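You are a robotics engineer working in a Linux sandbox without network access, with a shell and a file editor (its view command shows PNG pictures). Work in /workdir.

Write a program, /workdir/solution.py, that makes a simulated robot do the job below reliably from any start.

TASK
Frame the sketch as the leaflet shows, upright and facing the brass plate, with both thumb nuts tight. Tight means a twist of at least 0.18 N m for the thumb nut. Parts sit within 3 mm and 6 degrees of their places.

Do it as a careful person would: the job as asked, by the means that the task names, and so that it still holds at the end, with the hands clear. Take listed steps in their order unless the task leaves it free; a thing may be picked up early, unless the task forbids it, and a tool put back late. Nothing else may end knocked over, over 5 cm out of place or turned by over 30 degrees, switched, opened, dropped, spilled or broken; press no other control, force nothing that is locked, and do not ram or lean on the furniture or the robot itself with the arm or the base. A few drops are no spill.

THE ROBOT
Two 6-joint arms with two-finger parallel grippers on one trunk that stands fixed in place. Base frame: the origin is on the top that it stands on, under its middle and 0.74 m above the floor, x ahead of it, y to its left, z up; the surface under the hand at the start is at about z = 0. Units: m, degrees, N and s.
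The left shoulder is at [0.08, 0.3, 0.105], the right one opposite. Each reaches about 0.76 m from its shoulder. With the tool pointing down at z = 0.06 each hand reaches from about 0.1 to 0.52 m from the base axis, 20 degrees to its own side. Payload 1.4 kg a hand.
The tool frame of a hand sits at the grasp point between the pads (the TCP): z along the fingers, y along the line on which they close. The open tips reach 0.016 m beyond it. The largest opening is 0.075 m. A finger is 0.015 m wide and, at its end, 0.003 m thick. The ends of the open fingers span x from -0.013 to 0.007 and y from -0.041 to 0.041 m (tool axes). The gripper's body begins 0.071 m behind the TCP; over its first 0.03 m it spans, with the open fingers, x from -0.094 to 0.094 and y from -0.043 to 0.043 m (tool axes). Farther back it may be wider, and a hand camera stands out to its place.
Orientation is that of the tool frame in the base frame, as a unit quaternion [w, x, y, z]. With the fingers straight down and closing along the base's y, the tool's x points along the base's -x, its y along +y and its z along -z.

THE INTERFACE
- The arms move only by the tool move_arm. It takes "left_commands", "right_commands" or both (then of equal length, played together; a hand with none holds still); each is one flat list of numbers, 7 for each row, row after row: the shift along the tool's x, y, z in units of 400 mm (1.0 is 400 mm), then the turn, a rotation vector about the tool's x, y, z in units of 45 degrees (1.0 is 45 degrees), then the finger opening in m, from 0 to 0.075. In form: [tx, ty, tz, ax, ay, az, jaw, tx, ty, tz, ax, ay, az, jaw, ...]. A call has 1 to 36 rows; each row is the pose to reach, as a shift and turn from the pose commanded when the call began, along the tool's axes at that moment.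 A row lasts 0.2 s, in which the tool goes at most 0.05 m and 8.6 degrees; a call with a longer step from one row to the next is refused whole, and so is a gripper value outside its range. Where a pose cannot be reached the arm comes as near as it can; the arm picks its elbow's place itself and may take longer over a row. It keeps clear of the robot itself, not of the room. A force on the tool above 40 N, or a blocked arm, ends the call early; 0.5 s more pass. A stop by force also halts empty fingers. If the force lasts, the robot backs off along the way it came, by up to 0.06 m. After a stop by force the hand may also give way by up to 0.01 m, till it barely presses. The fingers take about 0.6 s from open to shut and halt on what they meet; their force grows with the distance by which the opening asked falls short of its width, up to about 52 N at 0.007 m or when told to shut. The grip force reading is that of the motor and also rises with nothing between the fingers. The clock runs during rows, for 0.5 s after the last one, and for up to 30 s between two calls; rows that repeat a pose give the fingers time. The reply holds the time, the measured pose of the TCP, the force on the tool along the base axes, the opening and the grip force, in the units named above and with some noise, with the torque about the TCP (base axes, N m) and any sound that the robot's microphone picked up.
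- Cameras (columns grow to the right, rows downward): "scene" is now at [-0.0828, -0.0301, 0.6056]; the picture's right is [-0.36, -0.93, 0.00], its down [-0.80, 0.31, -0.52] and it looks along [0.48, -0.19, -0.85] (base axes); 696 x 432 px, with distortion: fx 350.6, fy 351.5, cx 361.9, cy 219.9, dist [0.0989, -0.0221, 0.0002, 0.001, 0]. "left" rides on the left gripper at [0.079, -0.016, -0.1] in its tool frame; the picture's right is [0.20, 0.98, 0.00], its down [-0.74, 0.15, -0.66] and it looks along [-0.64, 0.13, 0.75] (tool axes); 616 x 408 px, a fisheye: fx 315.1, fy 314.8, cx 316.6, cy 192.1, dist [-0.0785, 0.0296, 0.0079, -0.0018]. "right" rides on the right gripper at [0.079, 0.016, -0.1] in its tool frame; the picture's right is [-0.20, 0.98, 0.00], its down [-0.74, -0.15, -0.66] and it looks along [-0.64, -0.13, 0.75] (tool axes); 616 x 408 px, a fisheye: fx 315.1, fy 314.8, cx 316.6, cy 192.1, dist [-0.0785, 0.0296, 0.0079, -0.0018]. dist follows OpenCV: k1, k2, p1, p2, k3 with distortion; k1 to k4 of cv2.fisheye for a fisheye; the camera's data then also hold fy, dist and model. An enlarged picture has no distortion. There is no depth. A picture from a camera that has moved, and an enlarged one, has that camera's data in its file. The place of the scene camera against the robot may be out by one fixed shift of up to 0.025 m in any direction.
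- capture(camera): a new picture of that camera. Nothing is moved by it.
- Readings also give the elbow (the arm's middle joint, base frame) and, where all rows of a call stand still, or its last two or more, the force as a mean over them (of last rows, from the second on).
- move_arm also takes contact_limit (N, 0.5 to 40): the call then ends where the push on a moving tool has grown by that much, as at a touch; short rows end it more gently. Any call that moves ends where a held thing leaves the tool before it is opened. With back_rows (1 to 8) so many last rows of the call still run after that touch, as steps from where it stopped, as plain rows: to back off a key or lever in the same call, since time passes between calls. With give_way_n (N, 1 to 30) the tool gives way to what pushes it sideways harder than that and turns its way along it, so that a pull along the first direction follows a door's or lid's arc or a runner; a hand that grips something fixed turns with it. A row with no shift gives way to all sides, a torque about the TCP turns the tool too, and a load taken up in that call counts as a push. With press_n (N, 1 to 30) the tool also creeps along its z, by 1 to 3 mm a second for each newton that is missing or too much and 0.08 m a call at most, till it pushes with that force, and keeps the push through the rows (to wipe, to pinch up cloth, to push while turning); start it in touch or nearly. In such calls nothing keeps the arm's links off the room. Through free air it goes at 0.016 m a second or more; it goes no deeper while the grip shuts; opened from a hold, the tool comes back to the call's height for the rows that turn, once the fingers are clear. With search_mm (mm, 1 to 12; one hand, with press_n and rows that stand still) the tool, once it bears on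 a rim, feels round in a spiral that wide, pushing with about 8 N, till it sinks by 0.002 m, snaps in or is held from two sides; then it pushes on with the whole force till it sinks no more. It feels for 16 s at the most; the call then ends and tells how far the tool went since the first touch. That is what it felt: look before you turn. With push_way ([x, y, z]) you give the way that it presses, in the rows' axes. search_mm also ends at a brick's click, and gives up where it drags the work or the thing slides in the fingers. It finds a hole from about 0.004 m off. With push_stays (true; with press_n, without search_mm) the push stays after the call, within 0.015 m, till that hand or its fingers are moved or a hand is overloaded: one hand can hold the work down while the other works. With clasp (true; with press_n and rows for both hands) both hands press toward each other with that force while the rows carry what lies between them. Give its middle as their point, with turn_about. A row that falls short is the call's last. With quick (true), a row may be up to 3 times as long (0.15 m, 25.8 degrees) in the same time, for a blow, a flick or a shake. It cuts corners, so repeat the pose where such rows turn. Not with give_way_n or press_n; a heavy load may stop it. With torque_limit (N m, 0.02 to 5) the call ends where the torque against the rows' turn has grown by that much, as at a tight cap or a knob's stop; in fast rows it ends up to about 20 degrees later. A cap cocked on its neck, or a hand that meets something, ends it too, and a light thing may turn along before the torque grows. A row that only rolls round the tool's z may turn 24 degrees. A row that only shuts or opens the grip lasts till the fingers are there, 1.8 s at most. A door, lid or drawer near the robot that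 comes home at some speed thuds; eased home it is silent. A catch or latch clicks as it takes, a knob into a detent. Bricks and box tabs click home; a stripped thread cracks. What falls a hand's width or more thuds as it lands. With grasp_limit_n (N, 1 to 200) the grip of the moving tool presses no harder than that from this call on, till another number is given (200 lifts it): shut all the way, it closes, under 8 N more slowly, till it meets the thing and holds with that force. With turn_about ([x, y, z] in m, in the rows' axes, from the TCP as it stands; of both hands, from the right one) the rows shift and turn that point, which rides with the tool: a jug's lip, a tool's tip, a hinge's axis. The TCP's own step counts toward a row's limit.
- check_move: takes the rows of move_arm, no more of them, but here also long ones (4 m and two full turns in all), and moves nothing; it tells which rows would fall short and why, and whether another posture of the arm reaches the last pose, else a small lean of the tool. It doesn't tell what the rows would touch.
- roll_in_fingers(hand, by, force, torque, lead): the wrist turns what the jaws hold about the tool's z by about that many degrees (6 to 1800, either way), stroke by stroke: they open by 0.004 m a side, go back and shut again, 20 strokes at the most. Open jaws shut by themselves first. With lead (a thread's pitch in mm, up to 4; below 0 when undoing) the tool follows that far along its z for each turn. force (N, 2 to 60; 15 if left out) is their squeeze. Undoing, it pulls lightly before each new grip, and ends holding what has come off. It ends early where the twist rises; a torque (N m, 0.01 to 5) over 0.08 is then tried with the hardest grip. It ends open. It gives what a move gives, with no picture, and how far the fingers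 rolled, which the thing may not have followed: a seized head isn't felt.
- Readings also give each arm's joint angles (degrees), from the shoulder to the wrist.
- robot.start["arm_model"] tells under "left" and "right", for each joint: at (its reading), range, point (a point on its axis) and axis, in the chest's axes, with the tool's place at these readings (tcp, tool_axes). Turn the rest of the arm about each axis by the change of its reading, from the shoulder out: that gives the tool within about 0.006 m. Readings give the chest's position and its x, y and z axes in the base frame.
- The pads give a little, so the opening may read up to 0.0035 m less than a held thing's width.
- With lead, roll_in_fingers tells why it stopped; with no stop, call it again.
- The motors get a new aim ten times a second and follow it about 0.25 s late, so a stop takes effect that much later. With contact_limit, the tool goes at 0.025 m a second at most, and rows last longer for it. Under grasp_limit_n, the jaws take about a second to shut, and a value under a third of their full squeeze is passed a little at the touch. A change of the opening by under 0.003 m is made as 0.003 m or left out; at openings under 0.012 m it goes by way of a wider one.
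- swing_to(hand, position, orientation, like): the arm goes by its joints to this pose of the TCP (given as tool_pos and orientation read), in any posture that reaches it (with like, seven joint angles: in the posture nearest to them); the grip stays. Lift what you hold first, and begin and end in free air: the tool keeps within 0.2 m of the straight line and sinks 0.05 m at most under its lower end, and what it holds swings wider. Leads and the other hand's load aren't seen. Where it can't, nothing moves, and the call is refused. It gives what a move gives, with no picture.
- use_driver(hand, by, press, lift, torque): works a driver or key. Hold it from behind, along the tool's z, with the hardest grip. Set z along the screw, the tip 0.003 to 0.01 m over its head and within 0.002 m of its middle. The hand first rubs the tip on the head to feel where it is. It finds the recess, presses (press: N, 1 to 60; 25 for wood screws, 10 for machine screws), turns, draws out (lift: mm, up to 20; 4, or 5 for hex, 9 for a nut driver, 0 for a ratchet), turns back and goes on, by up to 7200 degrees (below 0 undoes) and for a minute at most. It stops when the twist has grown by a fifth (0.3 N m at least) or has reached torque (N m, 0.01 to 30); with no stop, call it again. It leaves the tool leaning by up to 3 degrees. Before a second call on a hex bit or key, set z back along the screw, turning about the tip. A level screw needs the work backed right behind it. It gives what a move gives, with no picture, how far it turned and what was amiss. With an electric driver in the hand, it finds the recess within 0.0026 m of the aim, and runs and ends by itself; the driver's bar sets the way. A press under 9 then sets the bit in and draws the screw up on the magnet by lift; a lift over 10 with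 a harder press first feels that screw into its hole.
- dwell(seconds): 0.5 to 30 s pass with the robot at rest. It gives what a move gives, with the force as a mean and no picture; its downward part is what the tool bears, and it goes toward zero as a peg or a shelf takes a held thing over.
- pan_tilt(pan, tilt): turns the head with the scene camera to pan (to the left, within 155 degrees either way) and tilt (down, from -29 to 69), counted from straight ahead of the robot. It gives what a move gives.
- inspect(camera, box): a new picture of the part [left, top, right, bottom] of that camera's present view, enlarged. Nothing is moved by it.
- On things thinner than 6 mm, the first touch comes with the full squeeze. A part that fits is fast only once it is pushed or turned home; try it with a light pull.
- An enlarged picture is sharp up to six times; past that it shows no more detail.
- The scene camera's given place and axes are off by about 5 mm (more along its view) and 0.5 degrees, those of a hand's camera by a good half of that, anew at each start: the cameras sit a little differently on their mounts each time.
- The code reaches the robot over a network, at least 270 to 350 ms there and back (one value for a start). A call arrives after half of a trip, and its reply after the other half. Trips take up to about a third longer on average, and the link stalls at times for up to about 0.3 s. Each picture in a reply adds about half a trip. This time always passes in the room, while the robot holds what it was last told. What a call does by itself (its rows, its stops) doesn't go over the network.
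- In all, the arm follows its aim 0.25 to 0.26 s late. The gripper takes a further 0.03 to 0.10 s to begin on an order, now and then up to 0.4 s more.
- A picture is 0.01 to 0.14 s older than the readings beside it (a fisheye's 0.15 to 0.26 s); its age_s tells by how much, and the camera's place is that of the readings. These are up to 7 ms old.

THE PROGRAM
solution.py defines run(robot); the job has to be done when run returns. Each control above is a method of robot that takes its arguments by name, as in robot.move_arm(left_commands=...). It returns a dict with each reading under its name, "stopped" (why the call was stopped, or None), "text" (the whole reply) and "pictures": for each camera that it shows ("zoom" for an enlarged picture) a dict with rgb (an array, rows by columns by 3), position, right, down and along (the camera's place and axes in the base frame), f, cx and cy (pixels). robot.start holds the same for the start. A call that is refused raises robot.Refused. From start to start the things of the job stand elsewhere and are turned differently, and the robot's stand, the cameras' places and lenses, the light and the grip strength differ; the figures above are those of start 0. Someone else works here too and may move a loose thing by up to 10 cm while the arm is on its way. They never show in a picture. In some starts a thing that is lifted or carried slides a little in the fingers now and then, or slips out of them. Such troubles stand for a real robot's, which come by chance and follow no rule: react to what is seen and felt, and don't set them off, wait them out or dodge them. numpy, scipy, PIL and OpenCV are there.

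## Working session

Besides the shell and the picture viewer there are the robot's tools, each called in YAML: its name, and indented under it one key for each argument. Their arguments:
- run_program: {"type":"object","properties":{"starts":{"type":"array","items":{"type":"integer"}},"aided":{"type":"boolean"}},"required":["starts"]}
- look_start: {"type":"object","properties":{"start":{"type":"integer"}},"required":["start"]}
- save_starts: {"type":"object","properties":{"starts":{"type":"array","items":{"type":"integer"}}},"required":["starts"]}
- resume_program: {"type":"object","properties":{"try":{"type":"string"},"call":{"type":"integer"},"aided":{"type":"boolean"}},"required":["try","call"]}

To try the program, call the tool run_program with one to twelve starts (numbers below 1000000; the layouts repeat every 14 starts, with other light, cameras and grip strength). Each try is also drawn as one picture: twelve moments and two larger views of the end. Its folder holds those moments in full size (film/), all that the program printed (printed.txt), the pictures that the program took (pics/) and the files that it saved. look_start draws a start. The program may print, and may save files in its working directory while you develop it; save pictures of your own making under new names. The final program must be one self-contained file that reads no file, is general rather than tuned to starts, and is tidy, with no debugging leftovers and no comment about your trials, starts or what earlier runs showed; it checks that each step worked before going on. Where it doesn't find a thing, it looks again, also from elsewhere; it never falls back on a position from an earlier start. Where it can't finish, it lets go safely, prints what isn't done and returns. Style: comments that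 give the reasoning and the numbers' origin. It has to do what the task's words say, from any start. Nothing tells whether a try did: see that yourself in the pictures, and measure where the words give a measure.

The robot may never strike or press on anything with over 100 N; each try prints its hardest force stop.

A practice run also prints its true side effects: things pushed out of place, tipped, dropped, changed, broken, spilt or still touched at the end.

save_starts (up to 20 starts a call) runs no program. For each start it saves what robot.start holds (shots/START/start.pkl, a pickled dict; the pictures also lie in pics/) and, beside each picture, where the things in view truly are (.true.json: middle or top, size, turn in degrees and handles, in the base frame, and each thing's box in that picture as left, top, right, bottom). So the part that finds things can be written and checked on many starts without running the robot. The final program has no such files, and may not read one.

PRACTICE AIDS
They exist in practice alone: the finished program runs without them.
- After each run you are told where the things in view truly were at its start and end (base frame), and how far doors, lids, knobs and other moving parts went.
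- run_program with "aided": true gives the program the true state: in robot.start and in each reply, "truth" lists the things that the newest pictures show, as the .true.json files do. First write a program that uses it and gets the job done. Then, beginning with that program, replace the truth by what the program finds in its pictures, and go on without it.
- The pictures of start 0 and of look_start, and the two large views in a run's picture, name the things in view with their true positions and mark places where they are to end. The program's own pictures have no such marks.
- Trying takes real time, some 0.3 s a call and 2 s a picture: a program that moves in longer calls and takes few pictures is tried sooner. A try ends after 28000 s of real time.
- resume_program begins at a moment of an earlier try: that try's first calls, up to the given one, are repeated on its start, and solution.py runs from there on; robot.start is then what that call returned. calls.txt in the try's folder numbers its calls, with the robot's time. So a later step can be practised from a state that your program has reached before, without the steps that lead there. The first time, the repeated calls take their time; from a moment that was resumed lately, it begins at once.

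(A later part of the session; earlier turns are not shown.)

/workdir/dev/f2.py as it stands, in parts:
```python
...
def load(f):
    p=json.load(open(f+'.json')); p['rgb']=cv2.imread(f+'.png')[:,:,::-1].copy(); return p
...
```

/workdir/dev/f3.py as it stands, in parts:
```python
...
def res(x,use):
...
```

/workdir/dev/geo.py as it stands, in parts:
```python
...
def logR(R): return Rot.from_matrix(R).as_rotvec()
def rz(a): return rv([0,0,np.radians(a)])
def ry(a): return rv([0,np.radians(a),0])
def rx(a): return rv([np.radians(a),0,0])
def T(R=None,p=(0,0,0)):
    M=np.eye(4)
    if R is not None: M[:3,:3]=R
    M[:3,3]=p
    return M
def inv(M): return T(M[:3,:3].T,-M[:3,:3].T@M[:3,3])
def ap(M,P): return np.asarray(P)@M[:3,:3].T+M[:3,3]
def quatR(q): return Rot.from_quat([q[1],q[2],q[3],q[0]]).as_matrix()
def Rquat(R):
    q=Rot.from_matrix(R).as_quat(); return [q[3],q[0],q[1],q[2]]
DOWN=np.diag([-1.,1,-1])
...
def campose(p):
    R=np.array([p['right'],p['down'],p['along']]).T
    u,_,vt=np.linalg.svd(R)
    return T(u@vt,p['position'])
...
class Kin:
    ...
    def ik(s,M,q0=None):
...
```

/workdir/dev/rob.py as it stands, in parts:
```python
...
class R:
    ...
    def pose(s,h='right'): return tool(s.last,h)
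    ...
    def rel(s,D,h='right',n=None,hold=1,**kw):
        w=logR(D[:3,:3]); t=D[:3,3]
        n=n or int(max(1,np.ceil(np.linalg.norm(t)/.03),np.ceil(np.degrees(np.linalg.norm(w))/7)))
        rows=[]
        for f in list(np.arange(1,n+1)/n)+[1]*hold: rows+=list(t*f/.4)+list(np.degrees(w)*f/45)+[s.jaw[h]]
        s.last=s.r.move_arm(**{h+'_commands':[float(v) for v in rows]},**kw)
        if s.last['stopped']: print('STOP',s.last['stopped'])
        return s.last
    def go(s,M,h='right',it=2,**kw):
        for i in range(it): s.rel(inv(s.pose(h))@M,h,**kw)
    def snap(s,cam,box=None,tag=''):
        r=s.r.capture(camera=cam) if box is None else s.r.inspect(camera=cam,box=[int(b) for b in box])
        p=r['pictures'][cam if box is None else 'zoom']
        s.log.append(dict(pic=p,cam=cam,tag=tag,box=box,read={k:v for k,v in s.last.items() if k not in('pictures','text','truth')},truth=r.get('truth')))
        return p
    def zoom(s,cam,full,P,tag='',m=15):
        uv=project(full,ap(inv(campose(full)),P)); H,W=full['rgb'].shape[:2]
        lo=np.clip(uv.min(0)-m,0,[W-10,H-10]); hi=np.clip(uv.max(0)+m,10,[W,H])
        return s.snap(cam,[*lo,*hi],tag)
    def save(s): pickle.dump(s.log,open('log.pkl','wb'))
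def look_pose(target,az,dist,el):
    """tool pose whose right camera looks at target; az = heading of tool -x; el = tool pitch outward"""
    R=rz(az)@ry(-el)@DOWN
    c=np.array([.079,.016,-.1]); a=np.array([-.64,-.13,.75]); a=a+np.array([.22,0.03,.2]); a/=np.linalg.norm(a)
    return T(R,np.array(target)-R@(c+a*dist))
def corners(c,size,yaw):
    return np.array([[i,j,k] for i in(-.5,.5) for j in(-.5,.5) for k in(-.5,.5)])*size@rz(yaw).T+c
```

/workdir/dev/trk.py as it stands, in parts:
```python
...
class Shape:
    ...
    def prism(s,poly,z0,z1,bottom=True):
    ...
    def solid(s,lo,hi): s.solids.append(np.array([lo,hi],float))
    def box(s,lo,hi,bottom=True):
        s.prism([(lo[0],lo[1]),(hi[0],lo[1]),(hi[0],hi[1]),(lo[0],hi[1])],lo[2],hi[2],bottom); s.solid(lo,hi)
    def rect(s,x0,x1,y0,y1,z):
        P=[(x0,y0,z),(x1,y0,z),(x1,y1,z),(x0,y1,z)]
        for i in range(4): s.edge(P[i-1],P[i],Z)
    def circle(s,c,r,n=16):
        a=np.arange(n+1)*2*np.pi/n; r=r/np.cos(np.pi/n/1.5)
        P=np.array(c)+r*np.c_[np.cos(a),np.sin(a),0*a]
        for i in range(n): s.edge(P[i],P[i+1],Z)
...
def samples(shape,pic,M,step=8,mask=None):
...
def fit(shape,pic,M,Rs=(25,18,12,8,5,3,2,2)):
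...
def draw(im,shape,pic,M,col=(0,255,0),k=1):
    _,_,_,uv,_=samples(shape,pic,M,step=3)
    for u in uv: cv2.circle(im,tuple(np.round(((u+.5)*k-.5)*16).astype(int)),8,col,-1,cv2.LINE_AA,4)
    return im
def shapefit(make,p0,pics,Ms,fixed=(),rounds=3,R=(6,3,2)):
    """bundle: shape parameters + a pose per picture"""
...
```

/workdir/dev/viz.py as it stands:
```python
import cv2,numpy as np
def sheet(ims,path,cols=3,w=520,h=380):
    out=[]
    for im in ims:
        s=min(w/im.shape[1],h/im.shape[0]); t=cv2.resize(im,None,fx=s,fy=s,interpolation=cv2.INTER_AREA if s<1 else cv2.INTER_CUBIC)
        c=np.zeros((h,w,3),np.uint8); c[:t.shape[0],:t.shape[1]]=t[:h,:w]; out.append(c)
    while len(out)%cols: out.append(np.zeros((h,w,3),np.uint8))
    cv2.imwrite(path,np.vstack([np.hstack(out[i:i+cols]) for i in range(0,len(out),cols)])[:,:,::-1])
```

```bash
cd /workdir; cat > dev/f4.py <<'EOF'
exec(open('dev/f3.py').read().split('def res(')[0])
B=T(rz(-89),[.248,-.14,0])
for (q,Tt,C,M,s) in sorted(D,key=lambda d:d[0][5]):
    W=B@inv(M)@inv(C); E=inv(Tt)@W
    w=np.degrees(logR(W[:3,:3]@Tt[:3,:3].T))
    print(np.round(q),'base',(W[:3,3]-Tt[:3,3])*1e3,'arm',rz(-q[0])@(W[:3,3]-Tt[:3,3])*1e3,rz(-q[0])@w,'tool',E[:3,3]*1e3)
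EOF
python3 dev/f4.py | tail -26
```

```text
[ 36. -19. 104.  82.  86. -83.] base [-7.23  5.74  2.33] arm [-2.54  8.87  2.33] [ 2.57 -3.61 -0.97] tool [-8.76  3.02 -2.18]
[ 15. -27. 110.  80.  74. -77.] base [-3.58  1.1   2.93] arm [-3.19  1.97  2.93] [ 2.96 -3.83 -0.99] tool [-2.35  2.81 -3.04]
[ 65. -11. 107.  81. 108. -65.] base [-13.54   4.85  -5.16] arm [-1.37 14.32 -5.16] [ 2.32 -3.46 -1.78] tool [-13.02   7.99   0.4 ]
[ 33. -23. 108.  80.  86. -51.] base [-6.99  4.17  2.12] arm [-3.58  7.32  2.12] [ 2.53 -3.3  -1.24] tool [-4.05  6.95 -2.47]
[ 32. -25. 106.  83.  86. -44.] base [-7.92  4.71  2.26] arm [-4.2   8.21  2.26] [ 2.53 -3.26 -0.97] tool [-3.36  8.44 -2.74]
[ 52. -11. 102.  82. 101. -38.] base [-12.03   6.17  -2.59] arm [-2.63 13.26 -2.59] [ 2.46 -3.35 -1.36] tool [-5.92 12.42 -0.28]
[ 39. -18. 105.  84.  88. -30.] base [-9.2  5.5  0.8] arm [-3.65 10.08  0.8 ] [ 2.47 -2.98 -1.52] tool [-1.96 10.52 -1.04]
[ 41. -30. 109.  81.  95. -28.] base [-11.09   6.1    2.17] arm [-4.35 11.89  2.17] [ 2.67 -3.11 -0.78] tool [-2.49 11.71 -4.65]
[ 34. -40. 115.  81.  86. -21.] base [-11.27   4.85   4.81] arm [-6.69 10.28  4.81] [ 2.7  -3.56 -0.67] tool [ 0.15 11.59 -6.26]
[ 45. -29. 111.  82.  98. -19.] base [-11.75   6.4    1.33] arm [-3.84 12.82  1.33] [ 2.49 -3.   -1.05] tool [-0.9  12.79 -4.06]
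[ 45. -28. 107.  84.  95.  -8.] base [-12.98   6.25   0.23] arm [-4.7  13.62  0.23] [ 2.85 -3.19 -1.23] tool [ 2.62 13.9  -2.74]
[ 58. -44. 116.  84. 106.   7.] base [-16.54   4.31  -2.15] arm [-5.18 16.29 -2.15] [ 2.75 -4.18 -0.4 ] tool [ 7.36 14.89 -4.58]
[ 54. -27. 110.  82. 102.  11.] base [-15.59   6.88  -1.29] arm [-3.63 16.65 -1.29] [ 2.69 -3.18 -1.24] tool [ 6.96 15.3  -3.1 ]
[ 42. -27. 107.  82.  84.  14.] base [-13.36   6.56   2.42] arm [-5.45 13.85  2.42] [ 2.49 -3.02 -0.91] tool [ 7.7  12.71 -2.56]
[ 54. -44. 117.  82.  95.  16.] base [-16.52   5.14   1.73] arm [-5.58 16.38  1.73] [ 2.87 -3.67 -0.58] tool [ 8.66 14.07 -5.42]
[ 46. -26. 108.  81.  88.  17.] base [-13.47   6.5    1.46] arm [-4.8  14.17  1.46] [ 2.51 -2.96 -1.14] tool [ 8.18 12.41 -2.24]
[ 52. -32. 111.  83.  94.  20.] base [-14.83   7.24   1.05] arm [-3.53 16.12  1.05] [ 2.4  -3.09 -1.08] tool [ 8.39 13.9  -3.13]
[ 39. -16. 103.  81.  82.  24.] base [-10.53   6.48   2.58] arm [-4.05 11.68  2.58] [ 2.55 -2.7  -1.35] tool [ 8.03  9.62 -1.62]
[ 41. -21. 106.  81.  82.  27.] base [-11.81   6.89   2.7 ] arm [-4.47 12.92  2.7 ] [ 2.4  -2.78 -1.08] tool [ 9.36 10.14 -1.93]
[ 44. -17. 100.  83.  86.  48.] base [-13.1    7.41   3.47] arm [-4.23 14.44  3.47] [ 2.55 -2.75 -0.83] tool [13.11  7.45 -3.35]
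[ 60. -24. 107.  80. 100.  58.] base [-18.1    8.26   1.24] arm [-1.84 19.81  1.24] [ 2.68 -2.81 -1.09] tool [17.07  8.99 -5.  ]
[ 57. -22. 108.  79.  98.  59.] base [-17.96   7.97   1.54] arm [-3.02 19.42  1.54] [ 2.69 -2.93 -0.71] tool [17.53  7.54 -4.92]
[ 48. -17. 105.  79.  93.  60.] base [-14.45   7.74   2.38] arm [-3.99 15.91  2.38] [ 2.51 -3.08 -0.99] tool [15.27  5.05 -3.97]
[ 53. -17. 103.  80.  97.  65.] base [-16.16   8.52   2.32] arm [-2.81 18.05  2.32] [ 2.81 -2.94 -1.25] tool [16.83  5.56 -5.  ]
[ 42. -13.  97.  82.  88.  76.] base [-12.67   8.03   4.81] arm [-3.92 14.48  4.81] [ 2.71 -2.9  -1.12] tool [14.86  0.82 -5.17]
[ 60. -19. 106.  79. 102.  76.] base [-18.22   8.27   1.89] arm [-1.93 19.92  1.89] [ 2.7  -2.97 -1.02] tool [18.84  3.08 -6.3 ]
```

```bash
cd /workdir; cat > solution.py <<'EOF'
import sys; sys.path.insert(0,'/workdir/dev')
from rob import *
def run(robot):
    r=R(robot); k=r.kin['right']
    full=robot.start['pictures']['scene']
    for c in ([.221,-.051,.102],[.108,-.141,.102]):
        r.zoom('scene',full,corners(c,[.07,.07,.02],0),'sidez',m=5)
    r.go(T(ry(-30)@DOWN,[.36,-.295,.22]),it=1)
    def swing(M,h='right'):
        q,e=r.kin[h].ik(M)
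        try:
            r.last=robot.swing_to(hand=h,position=M[:3,3].tolist(),orientation=[float(x) for x in Rquat(M[:3,:3])],like=[float(x) for x in np.insert(q,2,0)])
        except robot.Refused as ex:
            print('refused',np.round(q),ex); return False
        r.last=robot.dwell(seconds=.5); return True
    def visit(tag,c,views,size):
        for az,el,d in views:
            M=look_pose(c,az,d,el)
            if not swing(M): continue
            print(tag,az,el,d,np.round(M[:3,3],3))
            full=r.snap('right',tag=tag)
            for s in size: r.zoom('right',full,corners(c,s,0),tag+'z',m=5)
    visit('side',[.221,-.051,.102],[(60,8,.2),(100,8,.2),(20,8,.2)],[[.07,.07,.02]])
    visit('side2',[.108,-.141,.102],[(70,8,.2),(110,8,.2)],[[.07,.07,.02]])
    # the left camera looks at the right gripper
    swing(T(ry(-30)@DOWN,[.36,.295,.22]),'left')
    swing(T(rz(-90)@ry(-50)@DOWN,[.15,.17,.26]),'left')
    for roll,jaw in ((0,.075),(90,.075),(-90,.075),(0,0.0),(90,0.0)):
        r.jaw['right']=jaw
        M=T(rz(40)@ry(-35)@DOWN@rz(roll),[.25,-.12,.27])
        swing(M); r.rel(np.eye(4),hold=4)
        P=ap(r.pose(),corners([-.02,0,-.06],[.18,.18,.17],0))
        r.zoom('scene',full,P,'gs',m=0)
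        fl=r.snap('left',tag='gl')
        r.snap('right',tag='self')
    r.save()
EOF
```

```text
(no output)
```

run_program:
  starts: [12]

```text
start 12: the program ran to its end; ended at 53 s after 56 calls; force stops 0; side effects: none; picture: runs/006_start12/film.png
truly, at the start (base frame, m): frame base middle [0.201, -0.204, 0.073], turned -89.0 degrees; frame side middle [0.221, -0.051, 0.051], turned 113.0 degrees; frame side middle [0.108, -0.141, 0.051], turned -176.0 degrees; ball and cone sketch middle [0.377, -0.148, 0.053], turned -93.0 degrees; window mount middle [0.337, -0.147, 0.053], turned -93.0 degrees; acrylic pane middle [0.297, -0.145, 0.053], turned -93.0 degrees; top rail middle [0.168, 0.085, 0.007], turned 21.0 degrees; thumb nut middle [0.356, -0.273, 0.009], turned -49.0 degrees; thumb nut middle [0.26, -0.418, 0.009], turned 142.0 degrees; manikin chest middle [0.301, 0.26, 0.05], turned -90.0 degrees; manikin thigh middle [0.301, 0.375, 0.05], turned -90.0 degrees; manikin forearm middle [0.231, 0.297, 0.052], turned -90.0 degrees; manikin shin middle [0.238, 0.375, 0.05], turned -90.0 degrees; manikin forearm middle [0.231, 0.227, 0.052], turned -90.0 degrees; sheet rack middle [0.335, -0.147, 0.012], turned -93.0 degrees; peg board middle [0.233, 0.3, 0.021], turned -90.0 degrees
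truly, at the end (base frame, m): frame base middle [0.201, -0.204, 0.073], turned -89.0 degrees; frame side middle [0.221, -0.051, 0.051], turned 113.0 degrees; frame side middle [0.108, -0.141, 0.051], turned -176.0 degrees; ball and cone sketch middle [0.377, -0.148, 0.053], turned -93.0 degrees; window mount middle [0.337, -0.147, 0.053], turned -93.0 degrees; acrylic pane middle [0.297, -0.145, 0.053], turned -93.0 degrees; top rail middle [0.168, 0.085, 0.007], turned 21.0 degrees; thumb nut middle [0.356, -0.273, 0.009], turned -49.0 degrees; thumb nut middle [0.26, -0.418, 0.009], turned 142.0 degrees; manikin chest middle [0.301, 0.26, 0.05], turned -90.0 degrees; manikin thigh middle [0.301, 0.375, 0.05], turned -90.0 degrees; manikin forearm middle [0.231, 0.297, 0.052], turned -90.0 degrees; manikin shin middle [0.238, 0.375, 0.05], turned -90.0 degrees; manikin forearm middle [0.231, 0.227, 0.052], turned -90.0 degrees; peg board middle [0.233, 0.3, 0.021], turned -90.0 degrees; sheet rack middle [0.335, -0.147, 0.012], turned -93.0 degrees
side 60 8 0.2 [ 0.212 -0.061  0.183]
side 100 8 0.2 [ 0.22  -0.064  0.183]
side 20 8 0.2 [ 0.208 -0.052  0.183]
side2 70 8 0.2 [ 0.101 -0.152  0.183]
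side2 110 8 0.2 [ 0.109 -0.154  0.183]
refused [ 19. -36. 103.  92.  44. -62.] it found no way there; nothing moved
```

```bash
cd /workdir; python3 -c "
import sys; sys.path.insert(0,'dev')
from viz import *; import pickle
L=pickle.load(open('runs/006_start12/log.pkl','rb'))
sheet([l['pic']['rgb'] for l in L if l['tag'].endswith('z')][:6],'/tmp/a.png',cols=3,w=500,h=400)
sheet([l['pic']['rgb'] for l in L if l['tag'] in ('gs','gl','self')][:12],'/tmp/b.png',cols=3,w=560,h=370)
"
```

```text
(no output)
```

View /tmp/a.png

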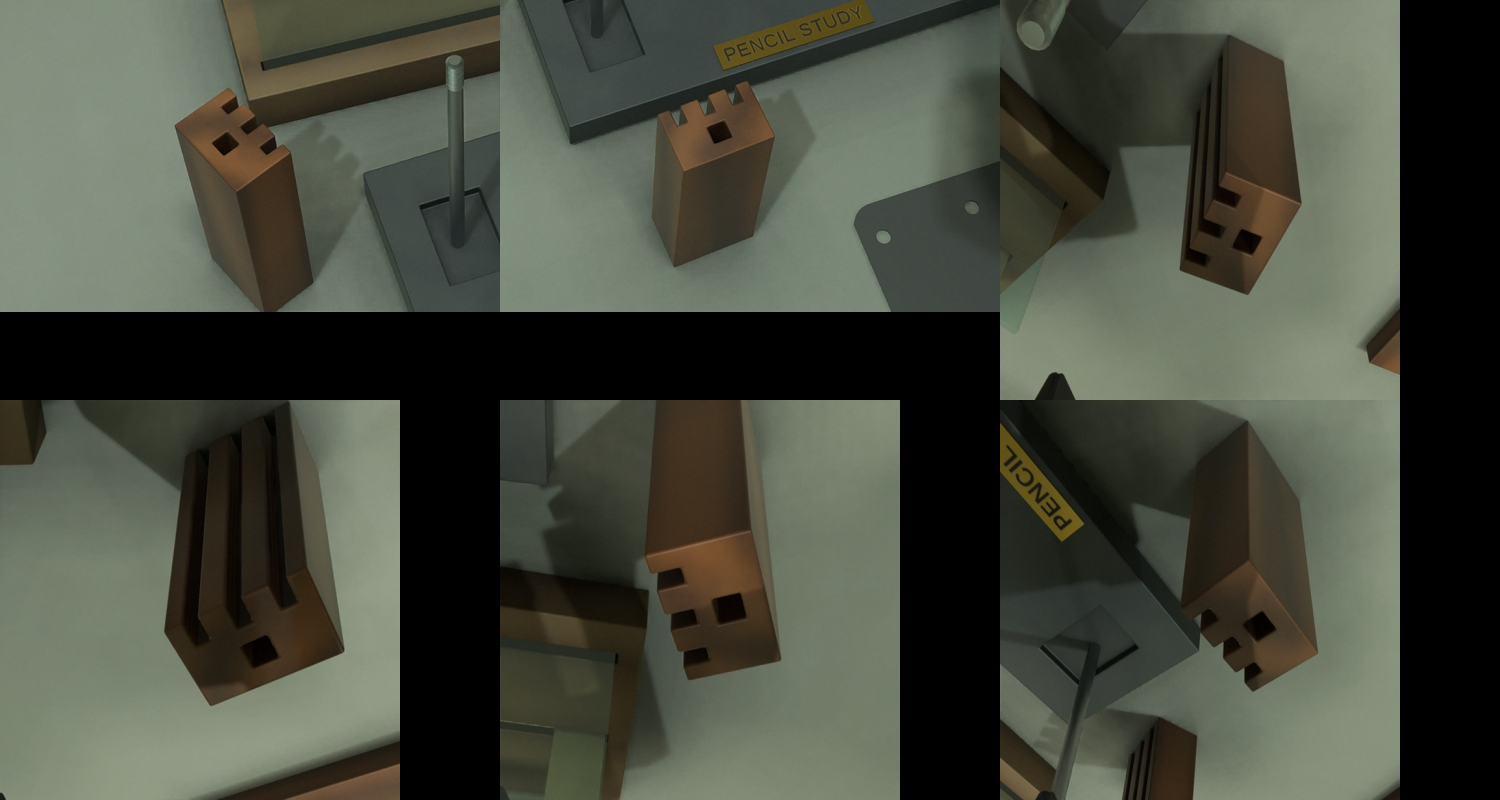

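View /tmp/b.png

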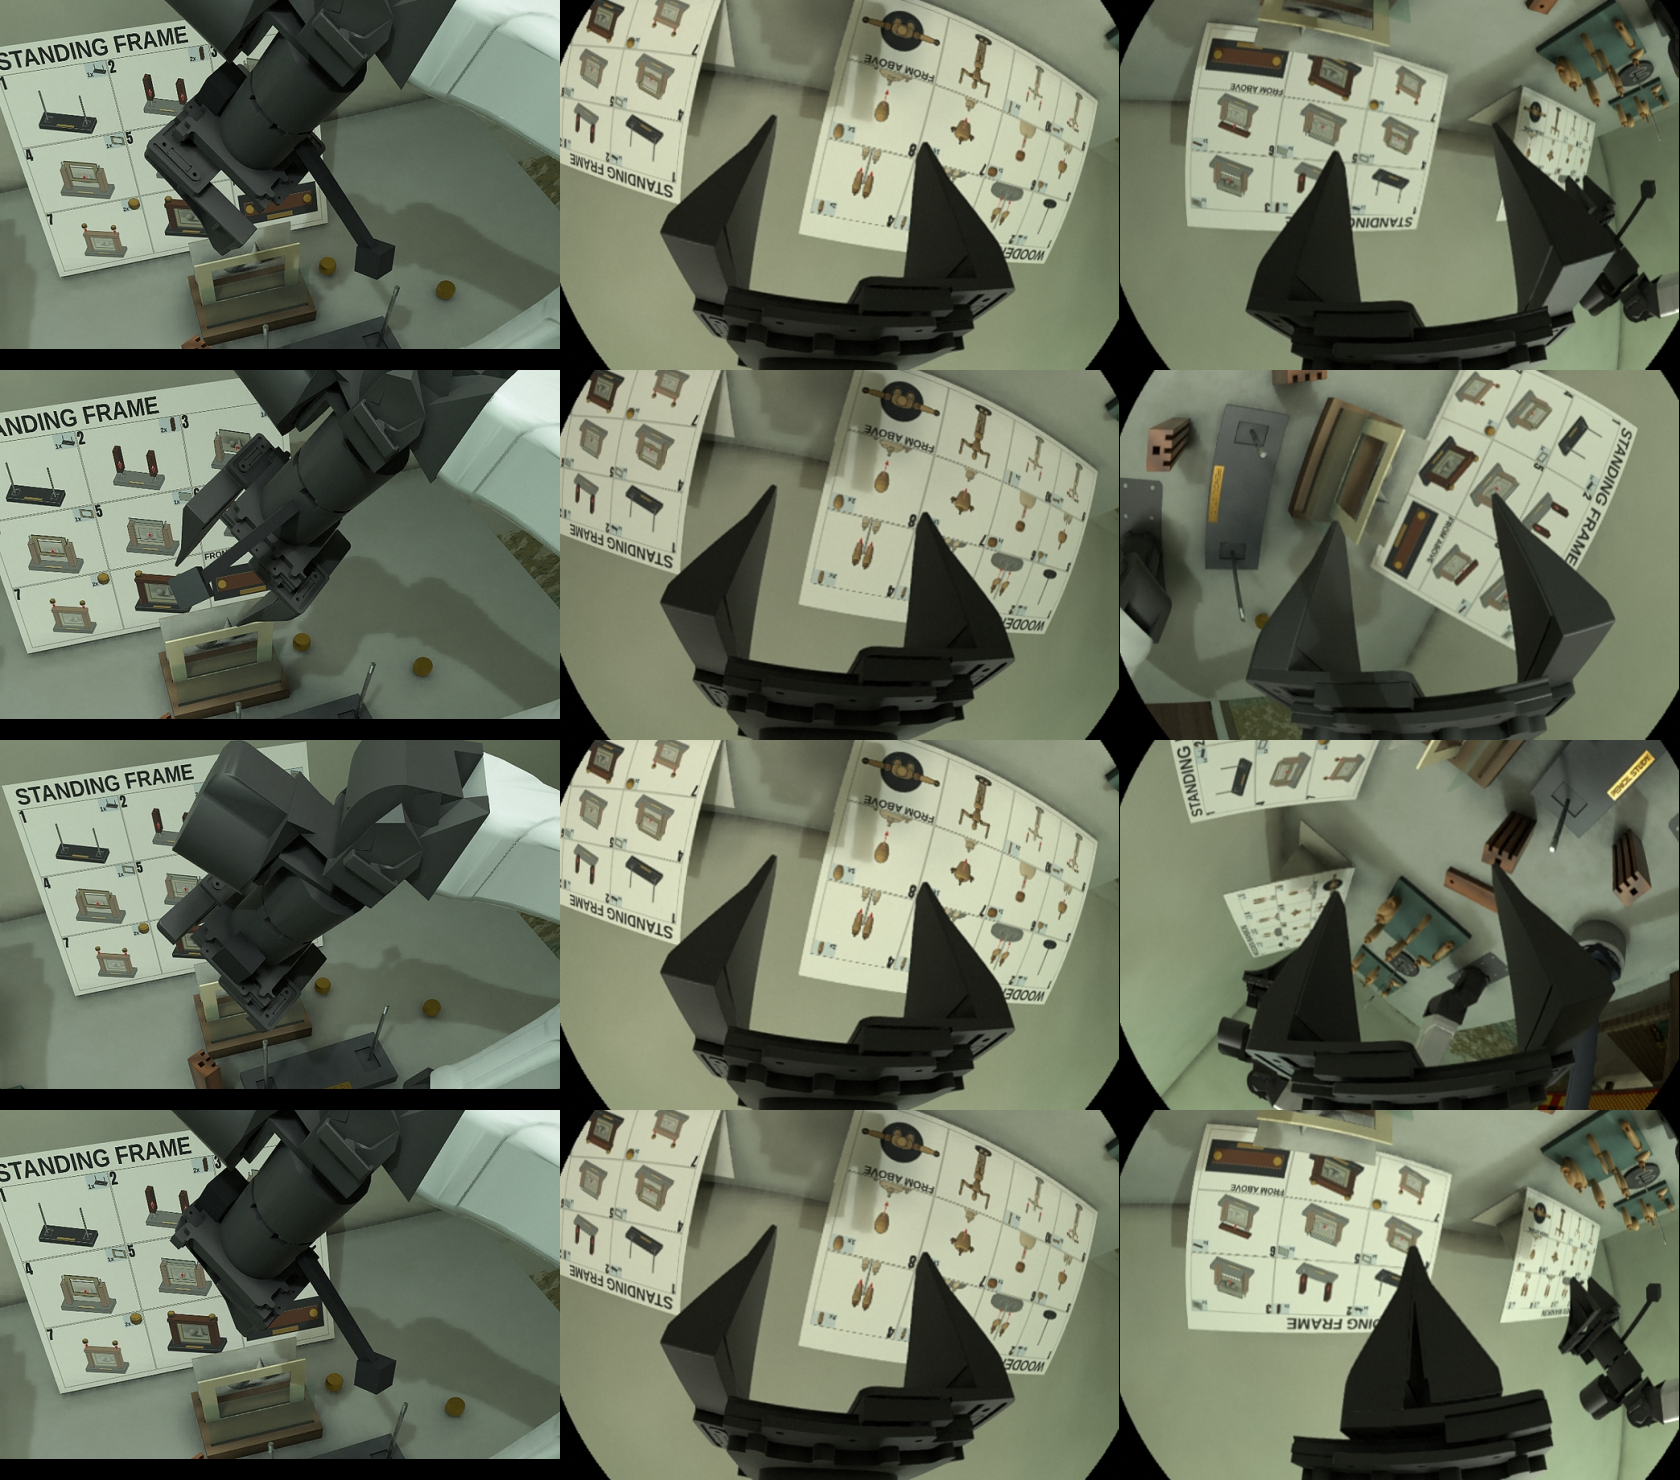

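```bash
cd /workdir; cat > dev/f5.py <<'EOF'
import sys; sys.path.insert(0,'dev')
from trk import *; from viz import *; import pickle, json
np.set_printoptions(suppress=True,linewidth=200,precision=2)
def side_shape(p):
    H,W,Dp,gd,gw,gp,hx,hw,hw2=np.array(p)/1000
    s=Shape(); x=W/2
    poly=[(x,-Dp/2),(x,Dp/2),(-x,Dp/2)]
    for c in (gp,0,-gp): poly+=[(-x,c+gw/2),(-x+gd,c+gw/2),(-x+gd,c-gw/2),(-x,c-gw/2)]
    poly+=[(-x,-Dp/2)]
    s.prism(poly,0,H); s.solid([-x+gd,-Dp/2,0],[x,Dp/2,H])
    for a,b in ((gp+gw/2,Dp/2),(gw/2,gp-gw/2)):
        s.solid([-x,a,0],[x,b,H]); s.solid([-x,-b,0],[x,-a,H])
    s.rect(hx-hw/2,hx+hw/2,-hw2/2,hw2/2,H)
    return s
def rail_shape(p):
    L,W,H,hx,hr=np.array(p)/1000
    s=Shape(); s.box([-L/2,-W/2,0],[L/2,W/2,H])
    for g in(-1,1): s.circle([g*hx,0,H],hr,8)
    return s
def rack_shape(p):
    L,W,H,sx,sw,sp=np.array(p)/1000
    s=Shape(); s.box([-L/2,-W/2,0],[L/2,W/2,H])
    for c in(-sp,0,sp): s.rect(-sx,sx,c-sw/2,c+sw/2,H)
    return s
def nut_shape(p):
    H,r,rt,h2=np.array(p)/1000
    s=Shape(); s.circle([0,0,H],rt,24); s.cyl.append((0,0,r,.002,h2))
    return s
def multi(sh,pic,M0,span=60,st=12):
    best=None; c=ap(M0,[0,0,.05]); f=pic['f']
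    idx,fr,P,uv,t=samples(sh,pic,M0,4); n=np.c_[-t[:,1],t[:,0]]
    im=cv2.GaussianBlur(pic['rgb'].astype(np.float32),(0,0),2); gx=cv2.Sobel(im,-1,1,0)/8; gy=cv2.Sobel(im,-1,0,1)/8
    sc=[]
    for a in range(-span,span+1,3):
      for b in range(-span,span+1,3):
        u=np.clip(uv+[a,b],0,[im.shape[1]-1,im.shape[0]-1]).astype(int)
        g=np.linalg.norm(gx[u[:,1],u[:,0]]*n[:,:1]+gy[u[:,1],u[:,0]]*n[:,1:],axis=1)
        sc.append((np.minimum(g,5).mean(),a,b))
    sc.sort(reverse=True)
    for _,a,b in sc[:24:4]:
        M,i=fit(sh,pic,T(None,[a*c[2]/f,b*c[2]/f,0])@M0,(10,8,6,4,2))
        if best is None or i['inl']>best[1]['inl']: best=(M,i)
    return best
if __name__=='__main__':
    L=pickle.load(open('runs/006_start12/log.pkl','rb')); Zs=[l['pic'] for l in L if l['tag'].endswith('z')]
    S1=T(rz(113),[.221,-.051,0]); S2=T(rz(-176),[.108,-.141,0])
    P0=[102,24,36,7,5,11,3,7.5,7.5]; pics=[];Ms=[]
    for p,S in zip(Zs,[S1,S2,S1,S1,S1,S2,S2]):
        M,i=multi(side_shape(P0),p,inv(campose(p))@S,120); print(i['inl'])
        if i['inl']>.45: pics.append(p);Ms.append(M)
    q,Ms=shapefit(side_shape,P0,pics,Ms,fixed=(2,),R=(6,4,3,2)); print('side',q)
    ims=[draw(p['rgb'].copy(),side_shape(q),p,M) for p,M in zip(pics,Ms)][:4]
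    L=pickle.load(open('runs/005_start12/log.pkl','rb'))
    for tag,mk,P0,S,fx in (('railz',rail_shape,[184,36,14,79,3.8],T(rz(21),[.168,.085,0]),(0,)),('rackz',rack_shape,[160,110,24,71,5,40],T(rz(-93),[.335,-.147,0]),(0,))):
        pics=[];Ms=[]
        for l in L:
            if l['tag']!=tag: continue
            p=l['pic']; M,i=multi(mk(P0),p,inv(campose(p))@S,75); print(i['inl']); pics.append(p);Ms.append(M)
        q,Ms=shapefit(mk,P0,pics,Ms,fixed=fx,R=(6,4,3,2)); print(tag,q)
        ims+=[draw(p['rgb'].copy(),mk(q),p,M) for p,M in zip(pics,Ms)][:2]
    sheet(ims,'/tmp/a.png',4,450,450)
EOF
time python3 dev/f5.py
```

```text
0.8529411764705882
0.7839506172839507
0.8506666666666667
0.5826271186440678
0.8
0.8146551724137931
0.8006430868167203
side [102.43  24.17  36.     6.97   4.53  11.19   3.01   7.2    7.32]
0.812206572769953
0.9333333333333333
railz [184.    35.73  13.76  79.31   4.  ]
0.7308641975308642
0.7494033412887828
0.7457212713936431
rackz [160.   109.64  23.61  71.59   4.77  39.99]
real	0m9.867s
user	0m9.601s
sys	0m0.291s
```

View /tmp/a.png

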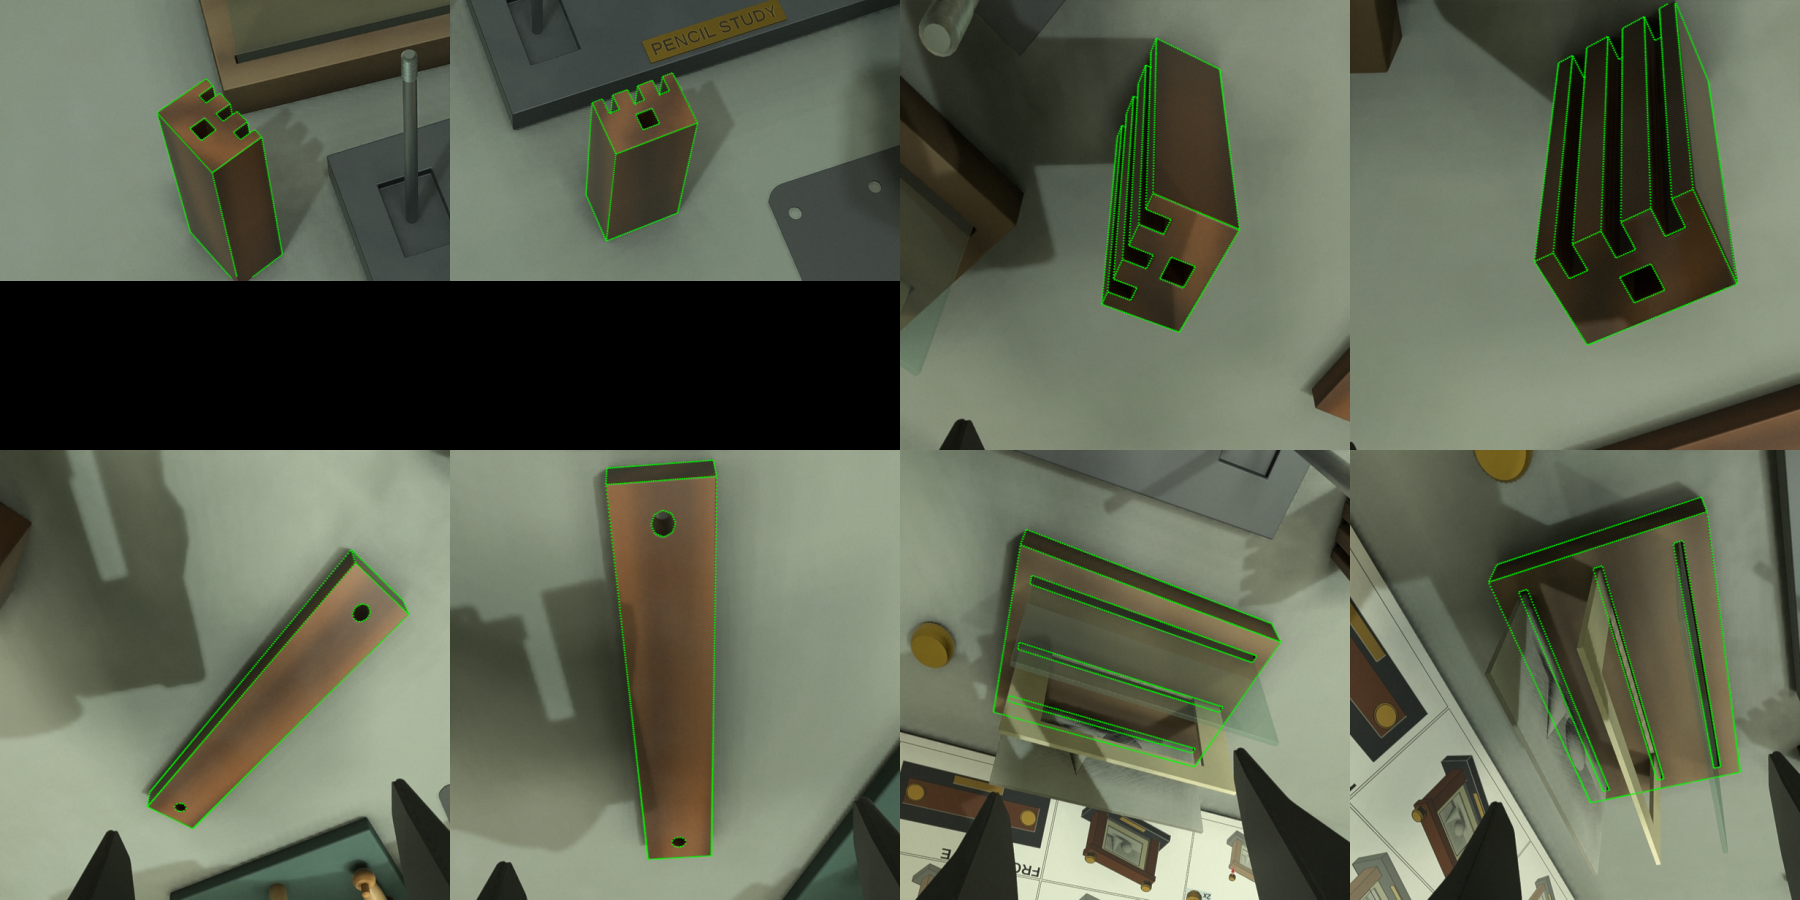

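```bash
cd /workdir; cat > dev/k1.py <<'EOF'
import sys; sys.path.insert(0,'dev')
from geo import *; import pickle,glob
from scipy.optimize import least_squares
np.set_printoptions(suppress=True,linewidth=200,precision=4)
D=[]
for f in glob.glob('runs/00[456]*/log.pkl'):
    for l in pickle.load(open(f,'rb')):
        for h in ('left','right'): D.append((h,tuple(np.array(l['read'][h+'_joint angles'])[[0,1,3,4,5,6]]),tuple(l['read'][h+'_tool_pos']),tuple(l['read'][h+'_orientation'])))
D=list(set(D)); print(len(D))
def fk(q,p,h):
    if h=='left': q=np.array(q)*[-1,1,1,1,-1,-1]+[0,0,0,0,180,0]
    M=T(rz(q[0]),[.06,.3 if h=='left' else -.3,p[0]])@T(ry(q[1]),[p[1],0,0])@T(ry(q[2]),[0,0,p[2]])@T(ry(q[3]),[-p[4],0,p[3]])
    return M@T(rx(q[4]-90),[0,0,p[5]])@T(rz(q[5]))@T(None,[p[7],p[8],p[6]])
def res(p):
    o=[]
    for h,q,t,qq in D:
        M=fk(q,p,h); o+=list((M[:3,3]-t)*1e3)+list(np.degrees(logR(M[:3,:3]@quatR(qq).T))*2)
    return np.array(o)
r=least_squares(res,[.105,.02,.264,.245,.06,.074,.1663,.0439,0]); print(r.x); e=r.fun.reshape(-1,6); print(e.std(0),abs(e).max(0))
for d,x in zip(D,e):
    if d[0]=='left': print(d[1],x)
EOF
python3 dev/k1.py
```

```text
69
[ 0.1052  0.0199  0.264   0.2451  0.0599  0.0741  0.1663  0.0441 -0.    ]
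[0.1704 0.1565 0.2168 0.1158 0.1259 0.1085] [0.4367 0.4049 0.5957 0.2893 0.2933 0.3014]
(np.float64(0.5), np.float64(25.3), np.float64(75.7), np.float64(79.8), np.float64(89.3), np.float64(0.8)) [ 0.1164  0.3085 -0.0985 -0.0073  0.011  -0.0778]
(np.float64(1.0), np.float64(-8.9), np.float64(92.1), np.float64(66.8), np.float64(89.8), np.float64(0.9)) [ 0.0068 -0.3633  0.0255 -0.0367  0.0506  0.1571]
(np.float64(0.5), np.float64(25.1), np.float64(76.0), np.float64(80.1), np.float64(89.3), np.float64(0.8)) [-0.1693  0.0302 -0.2091  0.0013  0.1235 -0.0736]
(np.float64(1.0), np.float64(-8.8), np.float64(92.4), np.float64(66.7), np.float64(89.8), np.float64(0.9)) [ 0.0675 -0.1608 -0.3814 -0.0264  0.2076  0.16  ]
(np.float64(1.0), np.float64(-8.9), np.float64(92.3), np.float64(66.7), np.float64(89.8), np.float64(0.9)) [ 0.1122  0.0384  0.4575 -0.0337 -0.1923  0.16  ]
(np.float64(0.5), np.float64(25.3), np.float64(75.7), np.float64(79.8), np.float64(89.3), np.float64(0.8)) [ 0.1164  0.2085 -0.0985 -0.0073  0.011  -0.0778]
(np.float64(0.5), np.float64(25.3), np.float64(75.7), np.float64(79.8), np.float64(89.3), np.float64(0.8)) [ 0.2164  0.2085 -0.0985 -0.0073  0.011  -0.0778]
(np.float64(0.5), np.float64(25.1), np.float64(76.0), np.float64(80.1), np.float64(89.3), np.float64(0.8)) [-0.1693 -0.1698 -0.1091  0.0013  0.1235 -0.0736]
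(np.float64(0.5), np.float64(25.2), np.float64(75.7), np.float64(79.8), np.float64(89.3), np.float64(0.8)) [ 0.1968  0.2087  0.4554 -0.0089 -0.189  -0.0778]
(np.float64(0.5), np.float64(25.1), np.float64(76.0), np.float64(80.1), np.float64(89.3), np.float64(0.8)) [-0.1693  0.1302 -0.1091  0.0013  0.1235 -0.0736]
(np.float64(1.0), np.float64(-8.9), np.float64(92.3), np.float64(66.7), np.float64(89.8), np.float64(0.9)) [ 0.1122  0.0384  0.0575 -0.0334  0.0292  0.1586]
(np.float64(1.0), np.float64(-8.9), np.float64(92.2), np.float64(66.8), np.float64(89.8), np.float64(0.9)) [-0.041  -0.1589 -0.2297 -0.0334  0.0292  0.1586]
(np.float64(0.5), np.float64(25.1), np.float64(76.0), np.float64(80.1), np.float64(89.3), np.float64(0.8)) [-0.1693  0.0302 -0.1091  0.0013  0.1235 -0.0736]
(np.float64(0.5), np.float64(25.3), np.float64(75.7), np.float64(79.8), np.float64(89.3), np.float64(0.8)) [ 0.2164  0.1085 -0.0985 -0.0073  0.011  -0.0778]
(np.float64(0.5), np.float64(25.2), np.float64(75.7), np.float64(79.8), np.float64(89.3), np.float64(0.8)) [ 0.1968  0.1087  0.4554 -0.0089 -0.189  -0.0778]
```

```bash
cd /workdir; cat > dev/k2.py <<'EOF'
import sys; sys.path.insert(0,'dev')
from geo import *; import json, itertools
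np.set_printoptions(suppress=True,linewidth=200,precision=0)
LO=np.array([-148,-88,2,-88,-88,-118]); HI=np.array([173,118,175,88,88,118])
def ik(M,h):
    R=M[:3,:3]; W=ap(M,[-.044,0,-.1663])-[.06,.3 if h=='left' else -.3,.105]
    q1=np.degrees(np.arctan2(W[1],W[0])); Q=rz(-q1)@R
    b=np.arcsin(-Q[1,2]); f=np.arctan2(Q[0,2],Q[2,2])%(2*np.pi); g=np.arctan2(Q[1,0],Q[1,1])
    r=np.hypot(W[0],W[1])-.02-.074*np.sin(f); z=W[2]-.074*np.cos(f); l1=.264;l2=np.hypot(.245,.06)
    c=(r*r+z*z-l1*l1-l2*l2)/(2*l1*l2)
    if abs(c)>.97: return np.full(6,999.)
    e=np.arccos(c); q2=np.arctan2(r,z)-np.arctan2(l2*np.sin(e),l1+l2*c); q3=e+np.arctan2(.06,.245)
    return np.r_[q1,np.degrees([q2,q3,f-q2-q3,b,g])]
def marg(M,h): q=ik(M,h); return min((q-LO).min(),(HI-q).min())
def layout(i):
    o={}
    for c in ['scene','right','left']:
        for t in json.load(open(f'shots/{i}/pics/000_{c}.true.json'))['things']:
            k=o.setdefault(t['name'],[]); v=(tuple(t['centre']),t['yaw'])
            if v not in k: k.append(v)
    return o
if __name__=='__main__':
  for i in range(14):
    o=layout(i); (c,y),=o['frame base']; B=T(rz(y),[c[0],c[1],0])
    print('---',i,c[:2],y)
    for h in ('right','left'):
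        s=f'{h[0]} nuts '
        for g in(-1,1):
            ok=[a for a in range(0,360,10) if min(marg(B@T(rz(a)@DOWN,[g*.079,0,z]),h) for z in (.14,.16))>0]
            m=max(min(marg(B@T(rz(a)@DOWN,[g*.079,0,z]),h) for z in (.14,.16)) for a in range(0,360,10))
            s+=f'{len(ok)*10}/{m:.0f} '
        (c,y),=o['ball and cone sketch']; S=T(rz(y),[c[0],c[1],.005])
        for flip in (0,180):
            best=[]
            for a,t in itertools.product((0,180),range(-60,61,10)):
                G=T(rz(a)@ry(t)@DOWN,[0,0,.09])
                m=min([marg(S@T(None,[0,0,z])@G,h) for z in (0,.03)]+[marg(B@T(rz(flip),[0,0,z])@G,h) for z in (.02,.125)])
                if m>4: best.append((a,t))
            s+=f'| sheet{flip} '+' '.join(f'{a}:{min(t for b,t in best if b==a)}..{max(t for b,t in best if b==a)}' for a in (0,180) if any(b==a for b,t in best))
        s+=' | sides '
        for c,y in o['frame side']:
            S=T(rz(y),[c[0],c[1],0])
            for g in (0,180):
                best=[]
                for a,t in itertools.product((0,90,180,270),range(-60,61,10)):
                    G=T(rz(a)@ry(t)@DOWN,[0,0,.08])
                    m=min([marg(S@T(None,[0,0,z])@G,h) for z in (0,.03)]+[marg(B@T(rz(g))@T(None,[.076,0,z])@G,h) for z in (.015,.155)])
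                    if m>4: best.append(abs(t))
                s+=f'{len(best)}({min(best) if best else "-"}) '
        (c,y),=o['top rail']; S=T(rz(y),[c[0],c[1],0]); best=[]
        for flip,a,t in itertools.product((0,180),(0,180),range(-60,61,10)):
            G=T(rz(a)@ry(t)@DOWN,[0,0,.017])
            m=min([marg(S@T(None,[0,0,z])@G,h) for z in (0,.03)]+[marg(B@T(rz(flip),[0,0,z])@G,h) for z in (.117,.155)])
            if m>4: best.append(abs(t))
        s+=f'| rail {len(best)}({min(best) if best else "-"})'
        print(s)
EOF
python3 dev/k2.py
```

```text
--- 0 (0.248, -0.14) -89.0
r nuts 250/5 260/4 | sheet0 0:30..60 180:-60..-30| sheet180  | sides 3(30) 5(30) 0(-) 10(30) | rail 16(10)
l nuts 0/-2 0/-911 | sheet0 0:-60..-40| sheet180  | sides 0(-) 0(-) 0(-) 4(30) | rail 4(30)
--- 1 (0.252, -0.126) -91.0
r nuts 250/4 260/5 | sheet0 0:30..60 180:-60..-20| sheet180  | sides 4(30) 4(30) 0(-) 4(30) | rail 6(10)
l nuts 0/-1 0/-911 | sheet0 0:-60..-40| sheet180  | sides 0(-) 0(-) 0(-) 4(30) | rail 4(30)
--- 2 (0.167, -0.143) 97.0
r nuts 120/2 250/5 | sheet0 | sheet180 180:-60..-30 | sides 4(30) 0(-) 1(30) 0(-) | rail 0(-)
l nuts 0/-911 40/1 | sheet0 | sheet180 0:-60..-40 | sides 0(-) 0(-) 0(-) 0(-) | rail 5(20)
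--- 3 (0.219, -0.157) -75.0
r nuts 250/5 260/4 | sheet0 | sheet180  | sides 0(-) 11(30) 0(-) 3(30) | rail 15(10)
l nuts 0/-2 0/-911 | sheet0 0:-60..-40| sheet180  | sides 0(-) 0(-) 0(-) 0(-) | rail 4(30)
--- 4 (0.195, -0.215) -91.0
r nuts 250/5 100/1 | sheet0 | sheet180  | sides 0(-) 2(30) 2(40) 0(-) | rail 0(-)
l nuts 0/-11 0/-911 | sheet0 | sheet180  | sides 0(-) 0(-) 0(-) 0(-) | rail 3(40)
--- 5 (0.241, -0.283) 177.0
r nuts 260/5 0/-2 | sheet0 180:-60..-20| sheet180  | sides 0(-) 0(-) 0(-) 5(20) | rail 6(10)
l nuts 0/-911 0/-911 | sheet0 | sheet180  | sides 0(-) 0(-) 0(-) 0(-) | rail 0(-)
--- 6 (0.202, -0.179) -87.0
r nuts 250/5 160/2 | sheet0 | sheet180  | sides 0(-) 3(40) 4(30) 6(30) | rail 5(10)
l nuts 0/-4 0/-911 | sheet0 0:-60..-40| sheet180  | sides 0(-) 0(-) 0(-) 0(-) | rail 4(30)
--- 7 (0.128, -0.119) 2.0
r nuts 230/4 250/5 | sheet0 | sheet180  | sides 0(-) 4(30) 3(40) 3(30) | rail 0(-)
l nuts 0/-4 0/-8 | sheet0 | sheet180  | sides 0(-) 2(50) 0(-) 0(-) | rail 0(-)
--- 8 (0.174, -0.122) -144.0
r nuts 260/5 120/2 | sheet0 180:-60..-20| sheet180  | sides 0(-) 5(20) 0(-) 5(20) | rail 5(20)
l nuts 0/-4 0/-18 | sheet0 | sheet180  | sides 0(-) 1(60) 0(-) 1(60) | rail 4(30)
--- 9 (0.098, -0.477) -154.0
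r nuts 230/4 260/5 | sheet0 | sheet180  | sides 2(30) 0(-) 0(-) 4(30) | rail 0(-)
l nuts 0/-911 0/-911 | sheet0 | sheet180  | sides 0(-) 0(-) 0(-) 0(-) | rail 0(-)
--- 10 (0.159, -0.002) -68.0
r nuts 40/1 250/5 | sheet0 180:-40..-20| sheet180 0:-20..-20 | sides 0(-) 2(40) 0(-) 11(30) | rail 6(10)
l nuts 260/5 0/-1 | sheet0 0:-60..-60| sheet180  | sides 0(-) 0(-) 0(-) 0(-) | rail 6(10)
--- 11 (0.384, -0.453) -105.0
r nuts 100/3 30/1 | sheet0 | sheet180  | sides 0(-) 5(20) 0(-) 5(20) | rail 0(-)
l nuts 0/-911 0/-911 | sheet0 | sheet180  | sides 0(-) 0(-) 0(-) 0(-) | rail 0(-)
--- 12 (0.201, -0.204) -89.0
r nuts 250/5 140/2 | sheet0 | sheet180  | sides 0(-) 10(30) 0(-) 3(40) | rail 2(20)
l nuts 0/-9 0/-911 | sheet0 0:-60..-40| sheet180  | sides 0(-) 4(30) 0(-) 0(-) | rail 1(40)
--- 13 (0.19, -0.1) -99.0
r nuts 250/4 200/3 | sheet0 180:-60..-20| sheet180  | sides 0(-) 5(20) 0(-) 5(20) | rail 6(10)
l nuts 110/3 0/-911 | sheet0 0:-60..-30| sheet180  | sides 0(-) 0(-) 0(-) 0(-) | rail 5(20)
```

```bash
cd /workdir; cat > dev/k3.py <<'EOF'
from k2 import *
ts=range(-80,81,5)
def bar(f): 
    return ''.join((lambda m:'#' if m>6 else '+' if m>2 else '.' if m>-2 else ' ')(f(t)) for t in ts)
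print(' '*22,''.join('|' if t%20==0 else ' ' for t in ts))
for i in range(14):
    o=layout(i); (c,y),=o['frame base']; B=T(rz(y),[c[0],c[1],0])
    (c2,y2),=o['ball and cone sketch']; S=T(rz(y2),[c2[0],c2[1],.005])
    print('---',i,c[:2],y)
    for h in ('right','left'):
        for name,X,zs in (('rack',S,(0,.03)),('base',B,(.02,.122))):
            s=[bar(lambda t:min(marg(X@T(rz(a)@ry(t)@DOWN,[0,0,z+.09]),h) for z in zs)) for a in (0,180)]
            if h=='right' or '#' in ''.join(s): print(f'{h:6s}{name:16s}',s[0],'|',s[1],'|')
EOF
cd /workdir; PYTHONPATH=dev python3 dev/k3.py
```

```text
Traceback (most recent call last):
  File "/workdir/dev/k3.py", line 1, in <module>
    from k2 import *
  File "/workdir/dev/k2.py", line 2, in <module>
    from geo import *; import json, itertools
    ^^^^^^^^^^^^^^^^^
  File "/workdir/dev/geo.py", line 1, in <module>
    import numpy as np, cv2
ModuleNotFoundError: No module named 'cv2'
```

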